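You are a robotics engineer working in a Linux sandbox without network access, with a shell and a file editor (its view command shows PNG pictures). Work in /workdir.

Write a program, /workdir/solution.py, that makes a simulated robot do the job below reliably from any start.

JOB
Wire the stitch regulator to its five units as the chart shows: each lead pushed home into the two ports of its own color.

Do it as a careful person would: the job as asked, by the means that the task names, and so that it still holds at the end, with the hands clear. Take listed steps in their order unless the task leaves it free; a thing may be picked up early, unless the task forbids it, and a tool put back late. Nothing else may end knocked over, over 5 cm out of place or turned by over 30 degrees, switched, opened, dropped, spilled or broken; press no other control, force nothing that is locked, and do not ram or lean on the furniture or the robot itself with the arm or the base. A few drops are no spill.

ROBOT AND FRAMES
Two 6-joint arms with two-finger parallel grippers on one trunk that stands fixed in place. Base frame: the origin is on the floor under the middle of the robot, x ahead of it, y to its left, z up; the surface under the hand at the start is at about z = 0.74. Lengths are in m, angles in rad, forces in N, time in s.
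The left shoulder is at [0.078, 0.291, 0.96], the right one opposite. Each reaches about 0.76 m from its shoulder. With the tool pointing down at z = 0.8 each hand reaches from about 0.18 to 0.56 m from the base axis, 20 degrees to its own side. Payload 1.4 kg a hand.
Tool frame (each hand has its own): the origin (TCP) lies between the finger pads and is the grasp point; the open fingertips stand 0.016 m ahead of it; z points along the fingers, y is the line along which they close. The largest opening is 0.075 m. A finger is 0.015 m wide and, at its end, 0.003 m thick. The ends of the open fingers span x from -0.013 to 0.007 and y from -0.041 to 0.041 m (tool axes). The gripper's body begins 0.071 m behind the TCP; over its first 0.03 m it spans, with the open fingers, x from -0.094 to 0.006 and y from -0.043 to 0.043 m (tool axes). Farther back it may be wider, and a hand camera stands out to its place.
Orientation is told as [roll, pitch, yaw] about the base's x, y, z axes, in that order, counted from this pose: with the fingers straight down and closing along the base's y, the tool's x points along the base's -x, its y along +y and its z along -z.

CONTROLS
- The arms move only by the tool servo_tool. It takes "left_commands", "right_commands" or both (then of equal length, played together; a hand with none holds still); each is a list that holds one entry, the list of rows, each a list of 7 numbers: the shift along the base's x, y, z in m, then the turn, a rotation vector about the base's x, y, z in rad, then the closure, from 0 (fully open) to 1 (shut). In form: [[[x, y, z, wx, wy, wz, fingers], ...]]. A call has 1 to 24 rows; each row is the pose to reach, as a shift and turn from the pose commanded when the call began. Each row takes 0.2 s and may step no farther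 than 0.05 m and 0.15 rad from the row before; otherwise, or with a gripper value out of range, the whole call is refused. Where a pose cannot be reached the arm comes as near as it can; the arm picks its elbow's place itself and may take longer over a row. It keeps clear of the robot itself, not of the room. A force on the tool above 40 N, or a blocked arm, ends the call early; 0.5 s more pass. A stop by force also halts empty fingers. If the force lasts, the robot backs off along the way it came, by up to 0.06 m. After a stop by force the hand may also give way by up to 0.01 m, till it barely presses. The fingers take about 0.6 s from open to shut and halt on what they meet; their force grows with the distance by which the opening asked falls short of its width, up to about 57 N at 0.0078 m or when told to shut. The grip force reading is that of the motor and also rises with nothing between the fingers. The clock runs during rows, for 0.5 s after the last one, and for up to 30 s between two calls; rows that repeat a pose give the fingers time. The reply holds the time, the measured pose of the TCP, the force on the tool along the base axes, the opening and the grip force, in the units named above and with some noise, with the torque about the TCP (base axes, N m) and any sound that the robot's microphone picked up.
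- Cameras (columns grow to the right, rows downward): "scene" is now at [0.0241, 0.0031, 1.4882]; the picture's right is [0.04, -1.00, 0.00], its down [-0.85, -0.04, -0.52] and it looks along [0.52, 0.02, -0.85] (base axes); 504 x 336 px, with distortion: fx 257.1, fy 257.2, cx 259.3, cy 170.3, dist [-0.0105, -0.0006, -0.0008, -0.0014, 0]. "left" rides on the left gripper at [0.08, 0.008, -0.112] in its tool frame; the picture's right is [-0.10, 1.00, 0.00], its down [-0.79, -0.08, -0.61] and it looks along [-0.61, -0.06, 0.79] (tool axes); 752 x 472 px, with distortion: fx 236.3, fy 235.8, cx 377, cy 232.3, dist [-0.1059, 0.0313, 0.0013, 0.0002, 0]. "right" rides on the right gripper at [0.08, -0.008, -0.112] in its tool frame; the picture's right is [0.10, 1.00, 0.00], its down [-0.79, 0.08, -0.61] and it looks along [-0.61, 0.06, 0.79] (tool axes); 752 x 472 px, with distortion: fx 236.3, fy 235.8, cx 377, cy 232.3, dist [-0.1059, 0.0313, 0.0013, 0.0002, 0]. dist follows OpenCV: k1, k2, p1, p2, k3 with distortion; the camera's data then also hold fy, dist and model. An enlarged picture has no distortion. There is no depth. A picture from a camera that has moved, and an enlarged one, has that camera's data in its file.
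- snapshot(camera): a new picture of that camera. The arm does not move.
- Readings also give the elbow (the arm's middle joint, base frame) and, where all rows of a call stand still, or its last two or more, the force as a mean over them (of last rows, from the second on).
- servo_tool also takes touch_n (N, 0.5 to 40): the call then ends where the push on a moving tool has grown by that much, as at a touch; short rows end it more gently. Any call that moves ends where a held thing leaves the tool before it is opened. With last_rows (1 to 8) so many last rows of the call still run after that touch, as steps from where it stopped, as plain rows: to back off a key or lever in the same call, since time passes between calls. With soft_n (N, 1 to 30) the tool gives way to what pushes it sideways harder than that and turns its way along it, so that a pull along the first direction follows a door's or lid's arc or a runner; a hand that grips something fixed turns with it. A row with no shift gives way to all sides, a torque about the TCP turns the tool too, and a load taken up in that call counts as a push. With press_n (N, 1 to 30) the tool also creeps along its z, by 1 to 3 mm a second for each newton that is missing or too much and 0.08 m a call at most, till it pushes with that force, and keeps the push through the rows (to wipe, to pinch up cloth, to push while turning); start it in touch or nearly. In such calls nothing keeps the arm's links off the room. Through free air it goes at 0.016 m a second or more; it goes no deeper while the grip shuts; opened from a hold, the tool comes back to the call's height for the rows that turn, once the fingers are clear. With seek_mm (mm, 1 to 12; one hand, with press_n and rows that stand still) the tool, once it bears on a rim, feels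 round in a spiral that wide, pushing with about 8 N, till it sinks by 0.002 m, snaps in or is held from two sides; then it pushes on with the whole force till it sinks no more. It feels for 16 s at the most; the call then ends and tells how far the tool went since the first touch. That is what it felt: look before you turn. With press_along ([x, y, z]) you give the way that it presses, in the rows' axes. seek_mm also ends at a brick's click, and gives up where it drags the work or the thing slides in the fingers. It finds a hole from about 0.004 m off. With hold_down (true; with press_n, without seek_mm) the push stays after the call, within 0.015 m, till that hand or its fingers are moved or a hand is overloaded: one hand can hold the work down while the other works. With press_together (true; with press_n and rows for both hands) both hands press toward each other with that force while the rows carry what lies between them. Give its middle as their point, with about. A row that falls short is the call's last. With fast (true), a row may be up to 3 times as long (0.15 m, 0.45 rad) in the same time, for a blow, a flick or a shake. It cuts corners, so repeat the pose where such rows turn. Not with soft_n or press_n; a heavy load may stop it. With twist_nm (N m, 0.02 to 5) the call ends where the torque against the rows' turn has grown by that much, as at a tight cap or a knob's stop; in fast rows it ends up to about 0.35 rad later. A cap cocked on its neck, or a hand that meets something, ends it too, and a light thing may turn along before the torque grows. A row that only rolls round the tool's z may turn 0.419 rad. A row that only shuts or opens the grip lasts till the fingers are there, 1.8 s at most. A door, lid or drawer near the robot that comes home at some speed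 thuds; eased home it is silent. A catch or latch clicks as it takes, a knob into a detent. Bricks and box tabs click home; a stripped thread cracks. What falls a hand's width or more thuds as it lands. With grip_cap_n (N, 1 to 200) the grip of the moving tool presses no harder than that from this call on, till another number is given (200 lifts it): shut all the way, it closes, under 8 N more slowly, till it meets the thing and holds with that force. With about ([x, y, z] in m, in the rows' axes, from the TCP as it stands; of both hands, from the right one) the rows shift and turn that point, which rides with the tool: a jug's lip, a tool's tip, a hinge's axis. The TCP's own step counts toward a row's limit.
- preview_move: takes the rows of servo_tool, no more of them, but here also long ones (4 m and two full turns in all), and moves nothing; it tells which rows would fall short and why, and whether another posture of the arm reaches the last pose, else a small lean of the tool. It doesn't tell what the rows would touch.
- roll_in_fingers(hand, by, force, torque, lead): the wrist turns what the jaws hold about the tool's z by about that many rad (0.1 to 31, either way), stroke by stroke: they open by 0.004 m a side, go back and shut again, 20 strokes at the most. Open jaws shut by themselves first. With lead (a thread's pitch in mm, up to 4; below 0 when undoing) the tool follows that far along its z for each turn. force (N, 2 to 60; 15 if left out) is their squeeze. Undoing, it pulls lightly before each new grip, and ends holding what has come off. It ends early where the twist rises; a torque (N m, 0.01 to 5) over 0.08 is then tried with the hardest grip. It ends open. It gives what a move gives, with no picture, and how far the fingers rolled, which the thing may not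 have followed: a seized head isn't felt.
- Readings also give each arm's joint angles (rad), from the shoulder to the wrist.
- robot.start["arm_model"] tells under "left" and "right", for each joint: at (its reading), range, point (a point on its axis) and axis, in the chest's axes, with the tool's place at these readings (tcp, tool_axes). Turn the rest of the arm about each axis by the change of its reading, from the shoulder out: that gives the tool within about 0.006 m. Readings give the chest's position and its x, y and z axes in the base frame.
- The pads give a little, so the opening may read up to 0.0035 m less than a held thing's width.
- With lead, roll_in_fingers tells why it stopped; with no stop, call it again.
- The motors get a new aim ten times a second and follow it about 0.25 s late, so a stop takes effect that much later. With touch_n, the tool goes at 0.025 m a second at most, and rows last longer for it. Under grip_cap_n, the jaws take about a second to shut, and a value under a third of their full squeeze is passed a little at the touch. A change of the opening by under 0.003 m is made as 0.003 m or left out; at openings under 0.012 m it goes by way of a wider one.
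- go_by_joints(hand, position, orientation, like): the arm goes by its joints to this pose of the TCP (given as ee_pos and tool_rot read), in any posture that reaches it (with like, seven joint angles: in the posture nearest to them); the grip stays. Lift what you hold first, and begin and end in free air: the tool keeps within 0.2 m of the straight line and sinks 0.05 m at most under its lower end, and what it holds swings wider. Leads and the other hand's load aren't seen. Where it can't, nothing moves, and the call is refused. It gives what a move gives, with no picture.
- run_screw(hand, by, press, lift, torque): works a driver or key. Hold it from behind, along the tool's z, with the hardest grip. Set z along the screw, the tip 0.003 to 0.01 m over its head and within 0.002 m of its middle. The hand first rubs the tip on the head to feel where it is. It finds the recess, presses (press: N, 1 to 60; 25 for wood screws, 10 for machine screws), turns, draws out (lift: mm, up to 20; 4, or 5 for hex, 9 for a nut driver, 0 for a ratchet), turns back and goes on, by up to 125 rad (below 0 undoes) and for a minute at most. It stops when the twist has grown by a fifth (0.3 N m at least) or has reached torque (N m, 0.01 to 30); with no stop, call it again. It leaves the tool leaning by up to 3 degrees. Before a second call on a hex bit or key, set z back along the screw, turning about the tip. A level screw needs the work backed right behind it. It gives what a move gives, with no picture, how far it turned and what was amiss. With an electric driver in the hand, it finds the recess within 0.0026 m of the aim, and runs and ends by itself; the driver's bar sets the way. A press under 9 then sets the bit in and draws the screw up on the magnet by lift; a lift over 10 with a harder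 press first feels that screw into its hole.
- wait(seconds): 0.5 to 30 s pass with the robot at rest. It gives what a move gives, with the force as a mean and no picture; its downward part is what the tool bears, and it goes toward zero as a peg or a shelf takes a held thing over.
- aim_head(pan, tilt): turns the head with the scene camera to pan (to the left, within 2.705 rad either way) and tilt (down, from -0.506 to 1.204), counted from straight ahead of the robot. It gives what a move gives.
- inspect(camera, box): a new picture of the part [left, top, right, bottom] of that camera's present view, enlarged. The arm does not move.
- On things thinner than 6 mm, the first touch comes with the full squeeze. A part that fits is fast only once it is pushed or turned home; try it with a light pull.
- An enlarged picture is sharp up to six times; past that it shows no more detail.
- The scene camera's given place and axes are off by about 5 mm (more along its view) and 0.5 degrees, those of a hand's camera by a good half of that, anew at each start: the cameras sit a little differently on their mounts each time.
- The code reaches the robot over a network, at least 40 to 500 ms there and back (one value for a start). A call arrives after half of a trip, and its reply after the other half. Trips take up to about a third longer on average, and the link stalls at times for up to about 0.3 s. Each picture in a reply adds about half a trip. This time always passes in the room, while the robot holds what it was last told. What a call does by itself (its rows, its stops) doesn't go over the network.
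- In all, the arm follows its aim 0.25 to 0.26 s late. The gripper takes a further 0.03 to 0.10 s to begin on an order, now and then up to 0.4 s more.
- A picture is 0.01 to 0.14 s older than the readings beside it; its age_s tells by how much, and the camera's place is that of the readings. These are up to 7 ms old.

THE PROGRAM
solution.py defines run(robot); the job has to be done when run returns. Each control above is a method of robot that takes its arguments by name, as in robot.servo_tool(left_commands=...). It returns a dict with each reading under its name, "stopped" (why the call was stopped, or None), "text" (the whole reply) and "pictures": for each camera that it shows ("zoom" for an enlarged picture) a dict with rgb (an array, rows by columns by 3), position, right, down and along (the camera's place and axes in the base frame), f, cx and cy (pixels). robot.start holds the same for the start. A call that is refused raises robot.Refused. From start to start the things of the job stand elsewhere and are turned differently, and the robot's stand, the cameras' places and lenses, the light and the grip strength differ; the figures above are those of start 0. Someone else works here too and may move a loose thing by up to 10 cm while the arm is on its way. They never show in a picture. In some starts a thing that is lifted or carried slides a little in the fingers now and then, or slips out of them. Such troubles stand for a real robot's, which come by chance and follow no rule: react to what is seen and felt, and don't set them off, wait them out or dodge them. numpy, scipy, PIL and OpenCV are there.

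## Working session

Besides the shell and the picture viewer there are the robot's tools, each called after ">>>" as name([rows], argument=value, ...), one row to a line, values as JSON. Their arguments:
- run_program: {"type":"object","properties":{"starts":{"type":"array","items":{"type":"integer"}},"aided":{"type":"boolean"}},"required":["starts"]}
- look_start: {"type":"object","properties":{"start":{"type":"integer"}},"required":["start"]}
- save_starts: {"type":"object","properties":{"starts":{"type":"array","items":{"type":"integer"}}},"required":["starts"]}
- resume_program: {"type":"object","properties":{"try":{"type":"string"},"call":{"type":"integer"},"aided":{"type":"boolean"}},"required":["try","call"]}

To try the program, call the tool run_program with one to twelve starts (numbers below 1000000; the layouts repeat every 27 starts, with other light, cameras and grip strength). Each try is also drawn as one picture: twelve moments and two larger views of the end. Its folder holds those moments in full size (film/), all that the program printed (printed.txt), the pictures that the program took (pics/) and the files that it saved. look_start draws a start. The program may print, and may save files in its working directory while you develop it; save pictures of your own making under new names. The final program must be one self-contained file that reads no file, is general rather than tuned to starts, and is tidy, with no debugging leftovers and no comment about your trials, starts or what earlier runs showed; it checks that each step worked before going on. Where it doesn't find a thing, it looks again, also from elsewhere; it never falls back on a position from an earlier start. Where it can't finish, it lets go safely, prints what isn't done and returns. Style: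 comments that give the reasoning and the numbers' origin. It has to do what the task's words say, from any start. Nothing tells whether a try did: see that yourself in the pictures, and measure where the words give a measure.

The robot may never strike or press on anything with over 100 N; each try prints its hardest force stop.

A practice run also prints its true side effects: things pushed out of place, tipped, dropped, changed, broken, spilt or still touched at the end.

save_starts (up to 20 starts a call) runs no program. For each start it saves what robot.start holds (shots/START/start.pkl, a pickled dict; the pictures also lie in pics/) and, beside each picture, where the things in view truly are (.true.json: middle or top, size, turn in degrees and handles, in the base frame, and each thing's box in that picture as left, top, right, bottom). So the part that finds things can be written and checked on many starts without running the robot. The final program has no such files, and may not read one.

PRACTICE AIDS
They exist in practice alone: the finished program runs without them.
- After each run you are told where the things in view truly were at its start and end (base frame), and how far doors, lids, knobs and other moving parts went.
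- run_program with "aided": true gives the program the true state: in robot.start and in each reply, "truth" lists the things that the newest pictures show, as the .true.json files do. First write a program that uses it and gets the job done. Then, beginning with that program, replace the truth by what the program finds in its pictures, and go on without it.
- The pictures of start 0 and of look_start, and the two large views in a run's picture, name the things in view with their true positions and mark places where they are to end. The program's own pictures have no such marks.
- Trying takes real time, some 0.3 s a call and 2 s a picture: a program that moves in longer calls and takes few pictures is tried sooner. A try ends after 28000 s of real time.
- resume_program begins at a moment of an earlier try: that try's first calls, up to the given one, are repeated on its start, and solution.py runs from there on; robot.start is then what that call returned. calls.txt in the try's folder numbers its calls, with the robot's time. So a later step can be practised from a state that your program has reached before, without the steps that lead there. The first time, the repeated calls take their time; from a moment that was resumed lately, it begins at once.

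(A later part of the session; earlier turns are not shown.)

```bash
cd /workdir && cat src/c_plug.py src/d_fingers.py
```

```text
# ---------------------------------------------------------------------------
# Plugs. A plug's frame: origin in the middle of its body, x toward its tip, z through its broad face.
# ---------------------------------------------------------------------------
BODY = np.array([0.015, 0.009, 0.0075])     # half sizes of the body, the same for all plugs
ROUNDING = 0.003                            # radius of the body's edges
BOOT = 0.010                                # length of the cone that leads the cable out
# The metal tip: length, half width, half height. Black and red are round.
TIPS = {"black": (0.010, 0.0028, 0.0028), "yellow": (0.013, 0.0058, 0.004), "green": (0.013, 0.0058, 0.004),
        "blue": (0.009, 0.006, 0.0023), "red": (0.030, 0.0032, 0.0032)}
CORNERS = np.array(list(itertools.product((-1, 1), repeat=3)), float)


def tip_corners(colour):
    length, width, height = TIPS[colour]
    return CORNERS * [length / 2, width, height] + X * (BODY[0] + length / 2)


def boot_corners(length=BOOT):
    width = np.where(CORNERS[:, :1] > 0, 0.004, 0.0022)
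    return CORNERS * (X * length / 2 + width * (Y + Z)) - X * (BODY[0] + length / 2)


def covered(uv, outline, margin=0.0):
    hull = cv2.convexHull(np.float32(outline))
    return np.array([cv2.pointPolygonTest(hull, (float(u), float(v)), True) > -margin for u, v in uv], bool)


def body_outline(eye):
    """Points of the body's outline seen from eye, half a millimetre apart, with the outward direction and
    the outline's direction. The body is a core box with a ball rolled round it."""
    core = BODY - ROUNDING
    points, outs, alongs = [], [], []
    for signs in CORNERS:
        corner = signs * core
        ray = unit(corner - eye)
        across = unit(np.cross(ray, Y if abs(ray[1]) < 0.7 else X))
        for angle in np.arange(0, 2 * np.pi, 0.0005 / ROUNDING):
            out = np.cos(angle) * across + np.sin(angle) * np.cross(ray, across)
            if (out * signs).min() > 0.05:
                points.append(corner + (ROUNDING - 0.0001) * out)       # the corners are cut a little flat
                outs.append(out)
                alongs.append(np.cross(ray, out))
        for axis in np.flatnonzero(signs > 0):
            along = np.eye(3)[axis]
            out = unit(np.cross(along, ray))
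            out *= np.sign(out @ signs)
            if (out * signs).min() > -0.02:
                length = 2 * core[axis]
                for t in np.linspace(0, length, int(length * np.linalg.norm(np.cross(along, ray)) / 0.0005) + 2):
                    points.append(corner - t * along + ROUNDING * out)
                    outs.append(out)
                    alongs.append(along)
    return np.array(points), np.array(outs), np.array(alongs)


def plug_edges(view, plug, colour, reach, hidden):
    """Points of the body's outline (plug frame), the pixels found for them and the normals there."""
    eye = plug.inv()(view.pose.p)
    points, outs, alongs = body_outline(eye)
    uv = view.project(plug(points))
    pixel = view.f[0] / np.linalg.norm(eye)
    free = ~covered(uv, view.project(plug(boot_corners(BOOT + 0.004))), 0.001 * pixel)
    if hidden:
        free &= ~hidden(points, plug(points))
    if eye[0] > 0:
        free &= ~covered(uv, view.project(plug(tip_corners(colour))), 0.0005 * pixel)
    points, outs, alongs = points[free], outs[free], alongs[free]
    offsets = np.arange(-reach, reach + 1e-9, 0.0001)
    lines = points[:, None] + offsets[:, None] * outs[:, None]
    # Each profile is the mean of three side by side, against the grain of the picture.
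    uv = np.stack([view.project(plug(lines + s * alongs[:, None])) for s in (-0.0004, 0, 0.0004)])
    rgb = np.log(np.stack([sample(view.rgb[..., c], uv).mean(0) for c in range(3)], -1) + 15)
    slope = gaussian_filter1d(rgb, 1.5, axis=1, order=1)
    if colour == "black":
        has = None
        strength = np.abs(slope.mean(2))
        least = 0.012
    else:
        has = sample(view.map(colour), uv).mean(0)
        fall = np.maximum(-gaussian_filter1d(has, 2.5, axis=1, order=1), 0)
        strength = np.sqrt(np.linalg.norm(slope, axis=2) * fall)
        least = 0.025
    found, height = strongest(strength * np.exp(-0.5 * (offsets / reach) ** 2), offsets)
    edge = view.project(plug(points + found[:, None] * outs))
    tangent = view.project(plug(points + found[:, None] * outs + 1e-3 * alongs)) - edge
    good = view.inside(uv[1]).all(1) & (height > least)
    return points[good], edge[good], unit(tangent[:, ::-1] * [1, -1] + 1e-9)[good], len(points)


def fit_plug(view, plug, colour, deviations, bands=(0.003, 0.002, 0.001, 0.0007), hidden=None):
    """Refines a plug's pose on its outline. deviations: how far the pose may be off, along and about
    the plug's axes. hidden tells which points to leave out. Returns the pose, the share of the outline that fits, and the pose's covariance."""
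    def moved(x):
        return plug @ Pose(x[:3], turn(x[3:]))

    prior = information_of(deviations)
    pixel = view.f[0] / np.linalg.norm(plug.p - view.pose.p)
    change = np.zeros(6)
    for band in bands:
        points, edge, normal, count = plug_edges(view, moved(change), colour, band, hidden)
        if len(points) < 10:
            return plug, 0.0, np.linalg.inv(prior)
        change, H, error = solve(lambda x: ((view.project(moved(x)(points)) - edge) * normal).sum(1),
                                 max(0.6, 0.2 * band * pixel), prior, change, 4)
    fit_plug.last = (points, edge, normal, error)  #DBG
    return moved(change), (np.abs(error) < max(0.7, 0.0003 * pixel)).sum() / count, np.linalg.inv(H + prior)


def from_above(view, colour, xs, ys, z):
    """The picture laid onto a level plane: how much each spot has the lead's colour, and where it is in view."""
    grid = np.stack([*np.meshgrid(xs, ys), np.full((len(ys), len(xs)), z)], -1)
    if colour != "black":
        return view.warp(view.map(colour), grid)
    # Black is what has no colour and is much darker than the table round it.
    light, seen = view.warp(view.rgb.max(2), grid)
    light[~seen] = np.median(light[seen]) if seen.any() else 1
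    size = int(0.04 / (xs[1] - xs[0])) | 1
    ground = cv2.morphologyEx(cv2.blur(light, (3, 3)), cv2.MORPH_CLOSE, np.ones((size, size)))
    coloured, _ = view.warp(sum(view.map(other) for other in COLOURS[1:]), grid)
    return np.clip((0.85 - light / (ground + 1)) / 0.3, 0, 1) * np.clip(1 - 3 * coloured, 0, 1), seen


def find_plugs(view, colour, low, high, step=0.001):
    """Plugs of a colour that lie on the table between the corners low and high, as (score, pose), best first."""
    z = TABLE + BODY[2]
    margin = int(0.06 / step)
    xs, ys = [np.arange(a - margin * step, b + margin * step, step) for a, b in zip(low, high)]
    flat, _ = from_above(view, colour, xs, ys, z)
    disc = cv2.getStructuringElement(cv2.MORPH_ELLIPSE, (int(0.016 / step) | 1,) * 2).astype("f4")
    solid = cv2.GaussianBlur(cv2.filter2D(flat, -1, disc / disc.sum()), (0, 0), 0.004 / step)
    peaks = (solid == cv2.dilate(solid, disc.astype("u1"))) & (solid > 0.45)
    peaks = np.argwhere(peaks[margin:-margin, margin:-margin]) + margin
    half, play = int(0.042 / step), int(0.012 / step)
    found = []
    for k, i in sorted(peaks, key=lambda peak: -solid[tuple(peak)])[:10]:
        middle = np.array([xs[i], ys[k], z])
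        window = flat[k - half - play:k + half + play + 1, i - half - play:i + half + play + 1]

        def shape(plug, points):
            rays = plug(points) - view.pose.p
            spots = view.pose.p + rays * ((z - view.pose.p[2]) / rays[:, 2:])
            hull = cv2.convexHull(np.int32(np.round(((spots - middle)[:, :2] / step + half) * 16)))
            return cv2.fillConvexPoly(np.zeros((2 * half + 1,) * 2, "f4"), hull, 1, shift=4)

        best = (0, None)
        for heading in np.radians(np.arange(0, 360, 7.5)):
            plug = level(middle, heading)
            # The body has the colour and the ring round it has not. The boot and the cable's start,
            # against the same spot before the tip, tell back from front.
            body = shape(plug, CORNERS * (BODY - 0.001))
            tail = shape(plug, boot_corners(BOOT + 0.008) * [1, 0.8, 0.5]) * (1 - body)
            nose = shape(plug, boot_corners(BOOT + 0.008) * [-1, 0.8, 0.5]) * (1 - body)
            ring = shape(plug, CORNERS * (BODY + [0.004, 0.004, 0])) * (1 - shape(plug, CORNERS * BODY)) * (1 - tail)
            pattern = sum(weight * part / max(part.sum(), 1)
                          for weight, part in ((0.75, body), (-0.75, ring), (0.25, tail), (-0.25, nose)))
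            _, score, _, spot = cv2.minMaxLoc(cv2.matchTemplate(window, pattern.astype("f4"), cv2.TM_CCORR))
            if score > best[0]:
                best = (score, plug.shifted(np.r_[np.array(spot) - play, 0] * step))
        if best[0] > 0.3:
            found.append(best)
    found.sort(key=lambda item: -item[0])
    return [item for n, item in enumerate(found)
            if all(np.linalg.norm(item[1].p - other.p) > 0.016 for _, other in found[:n])]


# ---------------------------------------------------------------------------
# The hand's own fingers tell where its camera really sits.
# ---------------------------------------------------------------------------
OPENING = 0.075
FINGERTIP = np.array([0.0053, 0.0015, 0.0148])  # tool frame, of a shut finger: the corner that is nearest the camera


def finger_outline(side):
    """The open fingers' ends as their camera sees them: points and outward directions, tool frame.
    side is +1 for the left hand, whose camera sits toward the tool's +y, and -1 for the right."""
    points, outs = [], []
    for sign in (1, -1):
        pad = 6.0 if sign == side else 7.2      # more of the far finger's pad is in view
        lines = [((5.5, -26), (1.2, -2)), ((0.4, -0.1), (-0.4, -0.1)), ((-2.2, -2.3), (-pad, -17.4))]   # mm
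        for a, b in np.array(lines):
            t = np.linspace(0, 1, max(5, int(np.linalg.norm(b - a))))[:, None]
            flat, (dy, dz) = 0.001 * (a + t * (b - a)), unit(b - a)
            points.append((FINGERTIP + Y * OPENING / 2 + np.c_[0 * t, flat]) * [1, sign, 1])
            outs.append(np.tile([0, dz * sign, -dy], (len(t), 1)))
    return np.vstack(points), np.vstack(outs)


def fit_fingers(view, tool, side):
    """The true pose of the tool, given one that may be some mm off, and the share of the outline that fits."""
    points, outs = finger_outline(side)
    light = np.log(cv2.GaussianBlur(view.rgb.max(2), (0, 0), 0.7) + 15)

    def contrast(shifts):
        inner, outer = [sample(light, view.project(tool(shifts[:, None] + points + s * outs))) for s in (-0.001, 0.001)]
        return np.clip(outer - inner, 0, 0.5).mean(1)

    span = np.arange(-0.010, 0.0101, 0.0007)
    eye = unit(tool.inv()(view.pose.p))
    shifts = np.array([a * Y + b * unit(np.cross(Y, eye)) + c * eye for a in span for b in span for c in (-0.004, 0, 0.004)])
    change = np.r_[shifts[contrast(shifts).argmax()], 0, 0, 0]

    def moved(x):
        return tool @ Pose(x[:3], turn(x[3:]))

    for band in (0.0015, 0.001, 0.0007):
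        offsets = np.arange(-band, band + 1e-9, 0.0001)
        uv = view.project(moved(change)(points[:, None] + offsets[:, None] * outs[:, None]))
        found, rise = strongest(gaussian_filter1d(sample(light, uv), 1.5, axis=1, order=1), offsets)
        spot = points + found[:, None] * outs
        edge = view.project(moved(change)(spot))
        normal = unit((view.project(moved(change)(spot + 1e-3 * np.cross(outs, X))) - edge)[:, ::-1] * [1, -1])
        good = rise > 0.02
        change, _, error = solve(lambda x: ((view.project(moved(x)(points)) - edge) * normal).sum(1)[good], 0.6,
                                 information_of([0.004] * 3, [0.001] * 3), change, 4)
    return moved(change), (np.abs(error) < 1.0).sum() / len(points)
```

```bash
cd /workdir && cat src/e_hand.py src/f_room.py src/g_space.py
```

```text
# ---------------------------------------------------------------------------
# An arm with its hand and camera
# ---------------------------------------------------------------------------
JOINTS = [0, 1, 3, 4, 5, 6]                 # the readings' third joint is a dummy
# A moving joint trails its command by this much (rad), its friction over its stiffness.
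FRICTION = np.array([0.004, 0.0145, 0.0085, 0.0095, 0.0075, 0.007])


class Setback(Exception):
    """A step did not work out; the text says how."""


class Hand:
    """All poses that go in and out are true ones, in the frame of the table and the row of ports. The
    difference to the readings (joint offsets, sag, the stand) is learnt from each picture of the row."""

    def __init__(self, robot, name, model):
        self.robot, self.name, self.side = robot, name, 1 if name == "left" else -1
        chest = np.array(robot.start["chest position"])
        self.home_q = np.array(model["at"])[JOINTS]
        self.limits = np.array(model["range"])[JOINTS]
        self.points = np.array(model["point"])[JOINTS] + chest
        self.axes = unit(np.array(model["axis"])[JOINTS])
        u, _, v = np.linalg.svd(np.array(model["tool_axes"]).T)
        self.home = Pose(model["tcp"] + chest, u @ v)
        self.told_mount = Pose([0.08, 0.0078 * self.side, -0.1116],
                               turn([-0.4962, -0.5471, 1.6016] if self.side > 0 else [-0.5327, -0.4841, 1.4156]))
        self.mount, self.camera = self.told_mount, Camera(robot, name)
        # Errors: 6 joint offsets, the give of 4 joints under the arm's weight (rad per N m), the stand's shift.
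        self.errors = np.r_[np.zeros(6), 0.001, 0.005, 0.005, 0.005, np.zeros(3)]
        self.doubt = np.diag(np.r_[0.02, 0.015, 0.02, 0.03, 0.03, 0.04, 0.001, 0.003, 0.01, 0.015, 0.010, 0.008, 0.003] ** 2)
        self.rest = self.sighted = np.zeros(6)
        self.opening = OPENING
        self.update(robot.start)
        self.command, self.command_known = self.reading, False
        self.heard = ""

    # --- kinematics ---
    def chain(self, q):
        """The tool's pose at joint angles q, and each joint's point and axis."""
        R, shift, points, axes = np.eye(3), np.zeros(3), [], []
        for point, axis, angle in zip(self.points, self.axes, q - self.home_q):
            points.append(R @ point + shift)
            axes.append(R @ axis)
            R = R @ turn(axis * angle)
            shift = points[-1] - R @ point
        return Pose(shift, R) @ self.home, np.array(points), np.array(axes)

    def jacobian(self, q, at=None):
        tool, points, axes = self.chain(q)
        return np.vstack([np.cross(axes, (tool.p if at is None else at) - points).T, axes.T])

    def invert(self, tool, q):
        """Joint angles near q for a pose in the arm's own frame (limits aside), and how far they miss it."""
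        scale = np.array([1, 1, 1, 0.2, 0.2, 0.2])
        for _ in range(30):
            now, points, axes = self.chain(q)
            miss = (tool - now) * scale
            if np.linalg.norm(miss) < 2e-5:
                break
            J = np.vstack([np.cross(axes, now.p - points).T, 0.2 * axes.T])
            step = J.T @ np.linalg.solve(J @ J.T + 1e-5 * np.eye(6), miss)
            q = q + step * min(1, 0.5 / np.abs(step).max())
            q[2] = max(q[2], 0.2)               # keeps the elbow on its side of the stretched arm
        return q, np.linalg.norm(miss)

    def error_terms(self, q):
        """How each of the first ten errors shows in the joint angles at q. The masses are rough."""
        tool, points, axes = self.chain(q)
        masses = [(1.2, points[1:3].mean(0)), (1.0, points[2:4].mean(0)), (0.45, points[4]), (0.4, points[5]),
                  (0.8, tool([-0.035, 0, -0.11]))]
        loads = [sum(9.81 * m * np.cross(Z, at - points[j]) @ axes[j] for m, at in masses[max(j - 1, 0):])
                 for j in range(6)]
        return np.hstack([np.eye(6), np.diag(loads)[:, 1:5]])

    def offsets(self, q):
        """True joint angles less the readings. What the model left over at the last sighting counts nearby."""
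        return self.error_terms(q) @ self.errors[:10] + self.rest * np.exp(-np.sum((q - self.sighted) ** 2) / 0.5)

    def true_at(self, q):
        return self.chain(q + self.offsets(q))[0].shifted(self.errors[10:])

    def joints_for(self, tool, q=None):
        """The joint readings at which the tool truly has this pose, or None if it is out of reach."""
        if q is None:
            # Start from a middle posture that faces the spot, with the wrist rolled the short way.
            facing = np.arctan2(*(tool.p - self.points[0])[1::-1])
            roll = wrap(np.arctan2(-tool.R[0, 1], tool.R[1, 1]) - facing)
            q = np.array([-self.side * facing, 0.6, 1.7, 0.4, 1.57, self.side * roll])
        q, miss = self.invert(tool.shifted(-self.errors[10:]), q)
        return q - self.offsets(q - self.offsets(q)) if miss < 1e-4 else None

    def room(self, q):
        """How far (rad) the posture is from the nearest joint limit or the stretched elbow."""
        return -1 if q is None else min((q - self.limits[:, 0]).min(), (self.limits[:, 1] - q).min(), q[2] - 0.45)

    # --- state ---
    def update(self, reply):
        self.reading = Pose(reply[self.name + "_ee_pos"],
                            Rotation.from_euler("xyz", reply[self.name + "_tool_rot"]).as_matrix() @ DOWN)
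        self.q = self.invert(self.reading, np.array(reply[self.name + "_joint angles"])[JOINTS])[0]
        self.force = np.array(reply[self.name + "_contact_force"])
        self.width = reply[self.name + "_gripper_width"]

    @property
    def tool(self):
        return self.true_at(self.q)

    @property
    def lag(self):
        return self.invert(self.command, self.q)[0] - self.q

    def look(self, at=None, zoom=1):
        """A new picture, whole or enlarged round a point; its pose is the best guess of the true one."""
        view = self.camera.whole() if zoom == 1 else self.camera.enlarged(self.tool @ self.mount, at, zoom)
        self.reading = view.told @ self.told_mount.inv()
        self.q = self.invert(self.reading, self.q)[0]
        view.pose = self.tool @ self.mount
        return view

    def sight_row(self, view, row):
        """Fits the row in a picture of this hand, sets the picture's pose and learns from it (a Kalman step).
        Returns the count of fitting points at each port, or None."""
        J = np.hstack([self.jacobian(self.q, view.pose.p) @ self.error_terms(self.q), np.eye(6)[:, :3]])
        unsteady = np.diag(np.r_[[0.0015] * 3, [0.005] * 3] ** 2)     # what the errors' model leaves over
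        spread = J @ self.doubt @ J.T + unsteady
        unsure = np.trace(spread[3:, 3:]) > 0.02 ** 2
        fit = fit_row(view, row, spread) if np.abs(self.q - self.sighted).max() < 0.1 else None
        fit = fit or fit_row(view, row, 4 * spread, 0.045 if unsure else 0.015)
        if fit is None:
            return None
        change, information, fits = fit
        view.pose = view.pose + change
        self.rest = np.zeros(6)
        if np.abs(self.q - self.sighted).max() > 0.1:       # nearer by, the picture tells nothing new of the model
            gain = self.doubt @ J.T @ np.linalg.inv(spread)
            self.errors = self.errors + gain @ (view.pose - self.tool @ self.mount)
            left = np.linalg.inv(np.linalg.inv(spread) + information)
            self.doubt = self.doubt - gain @ (spread - left) @ gain.T
        self.sighted = self.q
        self.rest = np.linalg.solve(self.jacobian(self.q, view.pose.p), view.pose - self.tool @ self.mount)
        return fits

    # --- motion ---
    def send(self, aims, **options):
        """Plays aims (joint angles as commanded), one row each. Returns why it stopped, or None."""
        closure = float(np.clip(1 - self.opening / OPENING, 0, 1))
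        poses, last = [], self.command
        for aim in aims:
            pose = self.chain(aim)[0]
            step = pose - last
            count = int(max(np.linalg.norm(step[:3]) / 0.048, np.linalg.norm(step[3:]) / 0.145)) + 1
            poses += [last + step * (n + 1) / count for n in range(count)]
            last = pose
        self.heard = ""
        while poses:
            # A call takes 24 rows; none of them may turn by half a circle from its start.
            count = 24 if all(np.linalg.norm((pose - self.command)[3:]) < 3 for pose in poses[:24]) else 20
            rows = [[*map(float, pose - self.command), closure] for pose in poses[:count]]
            reply = self.robot.servo_tool(**{self.name + "_commands": [rows]}, **options)
            self.update(reply)
            self.heard += str(reply.get("heard") or "")
            self.command, poses = poses[:count][-1], poses[count:]
            if reply["stopped"] or "out of reach" in reply["text"]:
                self.command, self.command_known = self.reading, False
                return reply["stopped"] or "out of reach"
        return None

    def follow(self, path):
        """Moves through joint readings, easing into the last. Each joint is led by the lag of its friction,
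        on the side it moves to."""
        before = path[-2] if len(path) > 1 else self.q
        path = path[:-1] + [before + t * (path[-1] - before) for t in (0.65, 0.92, 1)]
        lag, last, aims = np.clip(self.lag, -FRICTION, FRICTION), self.q, []
        for q in path:
            moves = np.abs(q - last) > 0.0006
            lag, last = np.where(moves, np.sign(q - last) * FRICTION, lag), np.where(moves, q, last)
            aims.append(q + lag)
        why = self.send(aims)
        if why:
            raise Setback(why)

    def path(self, *goals, step=0.04, start=None):
        """Joint readings along straight lines through the goals, or None if part of it is out of reach."""
        path, q = [], self.q if start is None else start
        for goal in goals:
            now, end = self.true_at(q), self.joints_for(goal)
            if self.room(end) < -0.1:
                return None
            if path and np.linalg.norm(goal - now) < 0.001:
                continue
            # The turn about the vertical goes the way that the wrist's roll allows, even if it is the long way.
            spin = self.side * ((end[5] - end[0]) - (q[5] - q[0]))
            spin += wrap(np.arctan2(-goal.R[0, 1], goal.R[1, 1]) - np.arctan2(-now.R[0, 1], now.R[1, 1]) - spin)
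            tilt = turn_of(turn(-Z * spin) @ goal.R @ now.R.T)
            count = int(max(np.linalg.norm(goal.p - now.p) / step, np.hypot(spin, np.linalg.norm(tilt)) / 0.125)) + 1
            for t in np.arange(1, count + 1) / count:
                q = self.joints_for(Pose(now.p + t * (goal.p - now.p), turn(Z * spin * t) @ turn(tilt * t) @ now.R), q)
                if q is None or (q < self.limits[:, 0] + 0.01).any() or (q > self.limits[:, 1] - 0.01).any():
                    return None
                path.append(q)
        return path

    def move(self, *goals, step=0.04):
        path = self.path(*goals, step=step)
        if path is None:
            raise Setback("out of reach")
        self.follow(path)

    def grip(self, opening):
        self.opening = opening
        return self.send([self.q + self.lag] * 2)

    def reset_command(self):
        """Rows count from the commanded pose, which a stop leaves unknown. Naming a pose outright mends that."""
        pose = self.reading
        angles = Rotation.from_matrix(pose.R @ DOWN).as_euler("xyz")
        try:
            reply = self.robot.go_by_joints(hand=self.name, position=pose.p.tolist(), orientation=angles.tolist(),
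                                            like=np.insert(self.q, 2, 0).tolist())
        except self.robot.Refused:
            return
        self.update(reply)
        self.command, self.command_known = pose, not reply["stopped"]

# ---------------------------------------------------------------------------
# The head's camera: where the row stands, and where the plugs lie
# ---------------------------------------------------------------------------
def search_row(view):
    """The row's rough pose: the level one, facing the robot, that puts most colour onto its plates."""
    xs, ys, headings = np.meshgrid(np.arange(0.42, 0.68, 0.004), np.arange(-0.3, 0.3, 0.004), np.radians(np.arange(-12, 13, 1.5)))
    score = 0
    for colour, along in PORTS:
        if colour != "black":
            image = cv2.GaussianBlur(view.map(colour), (0, 0), 1.5)
            spots = np.stack([xs - along * np.sin(headings), ys + along * np.cos(headings), 0 * xs + PORT_Z], -1)
            score = score + np.minimum(sample(image, view.project(spots)), 0.7)
    best = np.unravel_index(score.argmax(), score.shape)
    return level([xs[best], ys[best], PORT_Z], headings[best]) if score[best] > 2.0 else None


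class Head:
    """The scene camera. Its own small error of pose is learnt together with the row's pose."""

    def __init__(self, robot):
        self.camera, self.error = Camera(robot, "scene"), np.zeros(6)

    def look(self, at=None, zoom=1):
        view = self.camera.whole() if zoom == 1 else self.camera.enlarged(self.camera.lens.told + self.error, at, zoom)
        view.pose = view.told + self.error
        return view

    def find_row(self):
        row = search_row(self.look())
        if row is None:
            return None
        views = [self.look(row([0, along, 0]), 4) for along in (0.13, -0.14)]
        sights = [(view, *plate_spots(view, row, 0.015)) for view in views]
        if min(len(points) for _, points, _ in sights) < 3:
            return None

        def moved(x):
            return level(row.p + np.r_[x[6:8], 0], row.heading() + x[8])

        def misses(x):
            return np.concatenate([(view.project(moved(x)(row.inv()(points)), view.told + x[:6]) - spots).ravel()
                                   for view, points, spots in sights])

        # The camera is specified to about 5 mm and half a degree.
        x, _, error = solve(misses, 1.0, information_of([0.005] * 3, [0.009] * 3, 0.05, 0.05, 0.2), steps=10)
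        self.error = x[:6]
        return moved(x) if np.median(np.abs(error)) < 1.5 else None


# ---------------------------------------------------------------------------
# Room for the hands
# ---------------------------------------------------------------------------
# What stands on and round the table, as boxes (low and high corner) in the row's frame.
FIXTURES = np.array([
    [[0.0, -0.355, -1], [1, 0.375, 0.036]],         # the units
    [[0.010, 0.150, -1], [1, 0.285, 0.078]],        # the encoders' wheels
    [[0.008, -0.262, -1], [1, -0.148, 0.105]],      # the screen
    [[0.080, -0.30, -1], [1, 0.40, 0.40]],          # the chart
    [[-1, -1, -1], [1, -0.535, 1]],                 # the wall on the right
    [[-0.12, 0.51, -1], [1, 1, 0.08]],              # the cone of thread
    [[-0.30, 0.58, -1], [1, 1, 0.35]]])             # the sewing machine
# The robot's own pedestal and shoulders, base frame, with the margin that its controller keeps.
OWN_BODY = np.array([[[-1, -1, 0], [0.160, 1, 0.885]], [[-1, -1, 0], [0.125, 1, 1.0]]])
TABLE_EDGE = -0.28                                  # the table's front edge, row frame
GRASP_OPENING = 0.036
FINGER_ENDS = np.array([[0.0053, 0, 0.0148], [-0.006, 0, 0.0166]])     # the two corners of a finger's end
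# A plug is pushed in with the fingers leaning by this much: with less, their sloping backs meet the units'
# upper edge before the plug is home; with more, the camera meets the table where the plug is picked up.
PLUGGING_PITCH = np.radians(35)


def hand_balls():
    """The hand as balls (x, y, z, radius) in the tool's frame: the edges of the fingers, then body and camera."""
    edges = [((0.0053, 0.022, 0.0148), (0.006, 0.035, -0.071)), ((-0.006, 0.022, 0.0166), (-0.094, 0.035, -0.064))]
    fingers = [np.linspace(a, b, 12) * [1, side, 1] for a, b in edges for side in (1, -1)]
    body = itertools.product((-0.094, -0.044, 0.006), (-0.05, 0, 0.05), (-0.071, -0.101))
    return np.vstack([np.c_[np.vstack(fingers), np.zeros(48)], [(*point, 0.002) for point in body],
                      [0.08, 0, -0.112, 0.032], [0.04, 0, -0.125, 0.02], [-0.044, 0, -0.14, 0.04]])


HAND_BALLS = hand_balls()


def grasp_pose(plug, backward, pitch):
    """The tool's pose on a plug that lies on the table. Forward, the tip points away from the hand's camera
    and the body's front stays free, as needed for plugging in. Backward, it can only be turned and moved.
    The fingers end 4 mm over the table, which is a cable's thickness."""
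    R = aim(np.zeros(3), plug.heading() + np.pi * backward, pitch).R
    ends = FINGER_ENDS @ R.T
    corner = plug([0.004 if backward else -0.010, 0, 0]) + Z * (0.004 - BODY[2] + ends[0, 2] - ends[:, 2].min())
    return Pose(corner - ends[0], R)


def park_pose(hand):
    """High and to the side, where the arm hides nothing of the table from the head."""
    return aim([0.29, 0.30 * hand.side, 1.09], 0, np.radians(30))


def gap(points, radii, boxes):
    """The least distance between balls and boxes."""
    outside = np.maximum(boxes[:, 0] - points[:, None], points[:, None] - boxes[:, 1])
    return (np.linalg.norm(np.maximum(outside, 0), axis=2) + np.minimum(outside.max(2), 0) - radii[:, None]).min()


class Space:
    def __init__(self, row):
        self.row = row
        self.filled = set()                         # numbers of the ports that have their plug

    def port(self, number):
        return self.row @ level([0, PORTS[number][1], 0], 0)

    def home(self, number):
        """The pose of a plug that is home: its body rests against the plate."""
        return self.port(number) @ level([-BODY[0], 0, 0], 0)

    def clearance(self, hand, q):
        tool, joints, _ = hand.chain(q + hand.offsets(q))
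        points = np.vstack([tool(HAND_BALLS[:, :3]), joints[3:5], np.linspace(joints[2], joints[3], 4)[:3]])
        points = self.row.inv()(points + hand.errors[10:])
        radii = np.r_[HAND_BALLS[:, 3], [0.05] * 5]
        plugs = [[[-0.04, PORTS[n][1] - 0.009, -0.008], [0, PORTS[n][1] + 0.009, 0.008]] for n in self.filled]
        other = self.row.inv()([0.24, -0.30 * hand.side, 1.2]) + np.array([[-0.13, -0.06, -0.13], [0.13, 0.06, 0.2]])
        over_table = (points[:, 2] + PORT_Z - TABLE - radii)[48:]       # the fingers are meant to come near it
        return min(gap(points, radii, np.array([*FIXTURES, *plugs, other])), over_table.min(),
                   gap(hand.chain(q)[0](HAND_BALLS[48:, :3]), HAND_BALLS[48:, 3], OWN_BODY))

    def allows(self, hand, tool, margin):
        """Whether the hand can take this pose and the one 35 mm above it, with a margin (1: ample, 0: none)."""
        q = None
        for pose in (tool, tool.shifted(Z * 0.035)):
            q = hand.joints_for(pose, q)
            if hand.room(q) < 0.025 + 0.07 * margin or self.clearance(hand, q) < 0.001 + 0.006 * margin:
                return False
        return True

    def route(self, hand, goal, height, start=None):
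        """A path up to a height, across and down to the goal; higher or farther from the row where needed."""
        start = hand.q if start is None else start
        now = hand.true_at(start)
        least = min(0.004, self.clearance(hand, start) - 0.002)
        for higher, back in ((0, 0), (0, 0.05), (0.04, 0), (0.04, 0.05), (0.09, 0), (0.09, 0.06)):
            a, b = [pose.shifted(Z * max(height + higher - pose.p[2], 0)) for pose in (now, goal)]
            limit = max(a.p[0], b.p[0]) - back
            path = hand.path(a, *[pose.shifted(X * min(limit - pose.p[0], 0)) for pose in (a, b)], b, goal, start=start)
            if path and all(self.clearance(hand, q) > least for q in path[:-1]):
                return path
        return None
```

```bash
cd /workdir && cat src/h_layout.py src/i_plan.py src/k_run.py
```

```text
class Layout:
    """What lies on the table, as the head sees it: the loose plugs, best first, and where each lead covers it."""
    STEP = 0.002

    def __init__(self, head, space, zoom=3.4):
        row = space.row
        xs = row.p[0] + np.arange(TABLE_EDGE - 0.02, 0, self.STEP)
        ys = row.p[1] + np.arange(-0.54, 0.54, self.STEP)
        self.corner = np.array([xs[0], ys[0]])
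        self.cover = {colour: np.zeros((len(ys), len(xs)), "f4") for colour in COLOURS}
        self.seated = {}
        found = {colour: [] for colour in COLOURS}
        for along in (0.33, 0.0, -0.33):
            view = head.look(row([-0.13, along * 0.96, -0.04]), zoom)
            low, high = row([TABLE_EDGE, along - 0.18, 0])[:2], row([-0.01, along + 0.18, 0])[:2]
            for number in space.filled:
                if abs(PORTS[number][1] - along) < 0.165:
                    self.seated[number] = fit_plug(view, space.home(number), PORTS[number][0],
                                                   [0.004, 0.001, 0.0002, 0.002, 0.002, 0.002],
                                                   hidden=lambda points, _: points[:, 0] > 0.005)[:2]
            for colour in COLOURS:
                cover, seen = from_above(view, colour, xs, ys, TABLE + 0.004)
                self.cover[colour] = np.maximum(self.cover[colour], cover * seen)
                for score, plug in find_plugs(view, colour, low, high, 0.00125)[:4]:
                    plug, share, _ = fit_plug(view, plug, colour, [0.003, 0.003, 0.0005, 0.005, 0.005, 0.12], (0.003, 0.002))
                    if row.inv()(plug.p)[0] < -0.018 and score + share > 1.1:
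                        found[colour].append((score + share, plug))
        self.plugs = {}
        for colour, plugs in found.items():
            plugs.sort(key=lambda item: -item[0])
            self.plugs[colour] = [(score, plug) for n, (score, plug) in enumerate(plugs)
                                  if all(np.linalg.norm(plug.p - other.p) > 0.016 for _, other in plugs[:n])]

    def clutter(self, colour, plug, length, width):
        """The share of a patch round a plug that other leads cover."""
        patch = np.array([[a, b, 0] for a in np.arange(-length, length, 0.003) for b in np.arange(-width, width, 0.003)])
        spots = (plug(patch)[:, :2] - self.corner) / self.STEP
        return sum(sample(cover, spots).mean() for other, cover in self.cover.items() if other != colour)


# ---------------------------------------------------------------------------
# What to do next. The plugs lie with their tips toward the robot, and a wrist rolls only 120 degrees
# either way. So most plugs are first taken backward, laid down pointing sideways, and taken anew.
# ---------------------------------------------------------------------------
CABLE = 0.31                                # length of a cable between its plugs
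CARRY = PORT_Z + 0.03                       # at this height a held plug passes over those that are in
# A grasp of a plug, and either the port to push it into or the spot to lay it on.
Step = namedtuple("Step", "cost hand colour plug backward pitch port spot")


def ports_of(colour):
    return [n for n, port in enumerate(PORTS) if port[0] == colour]


def direction(start, end):
    return np.arctan2(*(end - start)[1::-1])


class Planner:
    def __init__(self, hands, space):
        self.hands, self.space = hands, space
        self.tried = []                     # the steps so far: a plug that still lies as it did asks for another way
        self.failures = Counter()           # by colour
        self.current = None                 # the colour in work
        self.clearings = Counter()
        # What it costs each hand to serve each port: an arm pushes best straight ahead.
        self.serves = {}
        for hand, n in itertools.product(hands, range(len(PORTS))):
            q = hand.joints_for(grasp_pose(space.home(n), False, PLUGGING_PITCH))
            if hand.room(q) > 0.15 and abs(q[0]) < np.radians(48):
                self.serves[hand, n] = (q[0] / np.radians(35)) ** 2

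    def under_lead(self, colour, point):
        """Whether a point lies where a lead will hang between its ports (half an ellipse), or so near
        that the fingers would not get by."""
        a, b = (PORTS[n][1] for n in ports_of(colour))
        depth = 0.43 * np.sqrt(CABLE ** 2 - (a - b) ** 2)
        x, y, _ = self.space.row.inv()(point)
        return np.hypot((y - (a + b) / 2) / (abs(a - b) / 2 + 0.045), min(x + 0.05, 0) / (depth + 0.015)) < 1

    def task(self, colour, plug, loose):
        """The plug's port, the turn that brings it there without a loop in the cable, and the point
        from which the cable leads to it."""
        row, ports = self.space.row, ports_of(colour)
        empty = [n for n in ports if n not in self.space.filled]
        others = [other for other in loose if other is not plug]
        if len(empty) == 1:
            port, = empty
            first = self.space.port(sum(ports) - port)
            end, anchor = first([-0.04, 0, 0]), first([-0.08, 0, 0])
            to_left = port == ports[0]
        else:
            # Each plug turns away from the other, which gets the port that is nearer to it.
            other = others[0] if others else plug @ level([-0.2, 0, 0], np.pi)
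            port = max(empty, key=lambda n: np.linalg.norm(self.space.port(n).p - other.p))
            end, anchor = other.p, other([-0.07, 0, 0])
            anchor = anchor - row.R[:, 0] * max(row.inv()(anchor)[0] + 0.03, 0)
            to_left = np.sin(direction(end, plug.p) - row.heading()) > 0
        chord = (direction(end, plug.p) - row.heading()) % (2 * np.pi)
        heading = chord + wrap(plug.heading() - row.heading() - chord)
        return port, (0 if to_left else 2 * np.pi) - heading, anchor

    def penalty(self, hand, plug, backward):
        return sum(1.5 if step.hand is hand and step.backward == backward else 0.5
                   for step in self.tried if np.linalg.norm((step.plug - plug) * [1, 1, 1, 0, 0, 0.1]) < 0.022)

    def plugging(self, colour, plug, port, margin=1.0):
        """The cheapest step that takes the plug straight to its port, or None."""
        way = 3 * np.linalg.norm(self.space.port(port).p - plug.p)
        steps = [Step(self.serves[hand, port] + way + self.penalty(hand, plug, False),
                      hand, colour, plug, False, PLUGGING_PITCH, port, None)
                 for hand in self.hands if (hand, port) in self.serves
                 and self.space.allows(hand, grasp_pose(plug, False, PLUGGING_PITCH), margin)]
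        return min(steps, key=lambda step: step.cost, default=None)

    def spots(self, layout, colour, plug, to_turn, anchor, avoid):
        """Where the plug could be laid, as (cost, pose, turn left to do), cheapest first. The cable is
        springy: a plug stays as it is laid only if it points away from the anchor on a nearly taut cable."""
        row, sense = self.space.row, np.sign(to_turn)
        finished = [other for other in COLOURS if set(ports_of(other)) <= self.space.filled]
        spots = []
        for left, bend, reach in itertools.product(np.radians(np.arange(30, max(np.degrees(abs(to_turn)), 170), 15)),
                                                   np.radians([-20, 0, 15, 30, 45, 60]), (0.10, 0.14, 0.18, 0.22)):
            heading = row.heading() - sense * left
            place = level(anchor, heading - sense * bend)([reach, 0, 0])
            spot = level([*place[:2], TABLE + BODY[2]], heading)
            if not TABLE_EDGE + 0.045 < row.inv()(spot.p)[0] < -0.07 or avoid and self.under_lead(avoid, spot.p):
                continue
            cost = (bend / np.radians(55)) ** 2 + ((reach - 0.22) / 0.11) ** 2 + 0.4 * left
            cost += 25 * layout.clutter(colour, spot, 0.036, 0.027) + sum(self.under_lead(lead, spot.p) for lead in finished)
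            spots.append((cost, spot, left))
        return sorted(spots, key=lambda item: item[0])

    def laying(self, layout, colour, plug, loose, avoid=None):
        """The cheapest step that lays the plug better, and from under the lead to avoid; or None."""
        port, to_turn, anchor = self.task(colour, plug, loose)
        sense = np.sign(to_turn)
        for margin in (1, 0.3):
            grasps = [(self.penalty(hand, plug, backward) + 1 - margin, hand, backward, pitch)
                      for hand in self.hands for backward in (True, False) for pitch in np.radians([15, 3, 25, -12, 35, 42, -25])
                      if self.space.allows(hand, grasp_pose(plug, backward, pitch), margin)]
            if grasps:
                break
        best = None
        for cost, spot, left in self.spots(layout, colour, plug, to_turn, anchor, avoid) if grasps else []:
            if best and cost >= best.cost:
                break
            # It should be fit to be plugged in from there, though the cable swings it back by up to 33 degrees.
            following = [left + swing < 3 and self.plugging(colour, level(spot.p, spot.heading() - sense * swing), port)
                         for swing in np.radians([5, 20, 33])]
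            if not any(following) and not avoid and left > abs(to_turn) - 0.9:
                continue
            cost += np.mean([step.cost if step else 2.5 + left for step in following])
            for extra, hand, backward, pitch in sorted(grasps, key=lambda grasp: grasp[0]):
                if best and cost + extra >= best.cost:
                    break
                # The wrist has to roll the way that the plug is to turn.
                yaw = wrap(plug.heading() + np.pi * backward) + to_turn - sense * left
                goal = grasp_pose(spot, backward, pitch)
                if abs(yaw) < np.pi and self.space.allows(hand, goal, 1) and self.space.route(
                        hand, goal, CARRY, hand.joints_for(grasp_pose(plug, backward, pitch))):
                    best = Step(cost + extra, hand, colour, plug, backward, pitch, None, spot)
        return best and best._replace(cost=best.cost + 1.5)

    def step_for(self, layout, colour, loose):
        steps = []
        for plug in loose:
            port, to_turn, _ = self.task(colour, plug, loose)
            step = self.plugging(colour, plug, port) if abs(to_turn) < np.pi else None
            if not step or step.cost > 2:
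                steps.append(self.laying(layout, colour, plug, loose))
            steps.append(step)
        # Fingers that come down on another lead would catch it.
        steps = [step._replace(cost=step.cost + 10 * layout.clutter(colour, step.plug, 0.018, 0.021)) for step in steps if step]
        return min(steps, key=lambda step: step.cost, default=None)

    def next_step(self, layout, loose):
        """A lead that is begun is finished first. Else the one that would bury the fewest plugs comes next,
        and those plugs are moved out beforehand."""
        def buried(colour):
            return [(other, plug) for other in COLOURS for plug in loose[other]
                    if other != colour and self.under_lead(colour, plug.p)]

        def rank(colour):
            begun = any(n in self.space.filled for n in ports_of(colour))
            return (self.failures[colour] // 3 - 3 * begun - 3 * (colour == self.current) + len(buried(colour)),
                    -max(plug.p[0] for plug in loose[colour]))

        for colour in sorted((colour for colour in COLOURS if loose[colour]), key=rank):
            step = self.step_for(layout, colour, loose[colour])
            if not step:
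                continue
            self.current = colour
            for other, plug in buried(colour) if self.clearings[colour] < 3 else []:
                clearing = self.laying(layout, other, plug, loose[other], avoid=colour)
                if clearing:
                    self.clearings[colour] += 1
                    return clearing
            return step
        return None


# ---------------------------------------------------------------------------
# The job
# ---------------------------------------------------------------------------
def run(robot):
    hands = [Hand(robot, name, robot.start["arm_model"][name]) for name in ("left", "right")]
    for hand in hands:
        hand.move(park_pose(hand))
        hand.reset_command()
    robot.aim_head(pan=0, tilt=0.95)
    head = Head(robot)
    row = head.find_row()
    note("row", fmt(row))  #DBG
    space = Space(row)
    workers = {hand: Worker(hand, space) for hand in hands}
    planner = Planner(hands, space)
    near = []
    for _ in range(STEPS):
        layout = Layout(head, space)
        loose = {}
        for colour in COLOURS:
            count = len(set(ports_of(colour)) - space.filled)
            loose[colour] = [next((seen for seen in near[::-1] if np.linalg.norm(seen.p - plug.p) < 0.008
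                                   and abs(wrap(seen.heading() - plug.heading())) < 0.3), plug)
                             for _, plug in layout.plugs[colour][:count]]
        note_layout(row, layout, loose)  #DBG
        step = planner.next_step(layout, loose)
        if step is None:
            break
        note_step(row, step, locals())  #DBG
        worker = workers[step.hand]
        worker.seen = None
        planner.tried.append(step)
        try:
            worker.do(step)
            near = []
        except Setback as setback:
            note("SETBACK", setback)  #DBG
            planner.failures[step.colour] += 1
            near += [worker.seen] if worker.seen else []
        try:
            worker.withdraw()
        except Setback as setback:
            note("SETBACK in withdraw", setback)  #DBG
            worker.withdraw()
    print("filled", sorted(space.filled))
```

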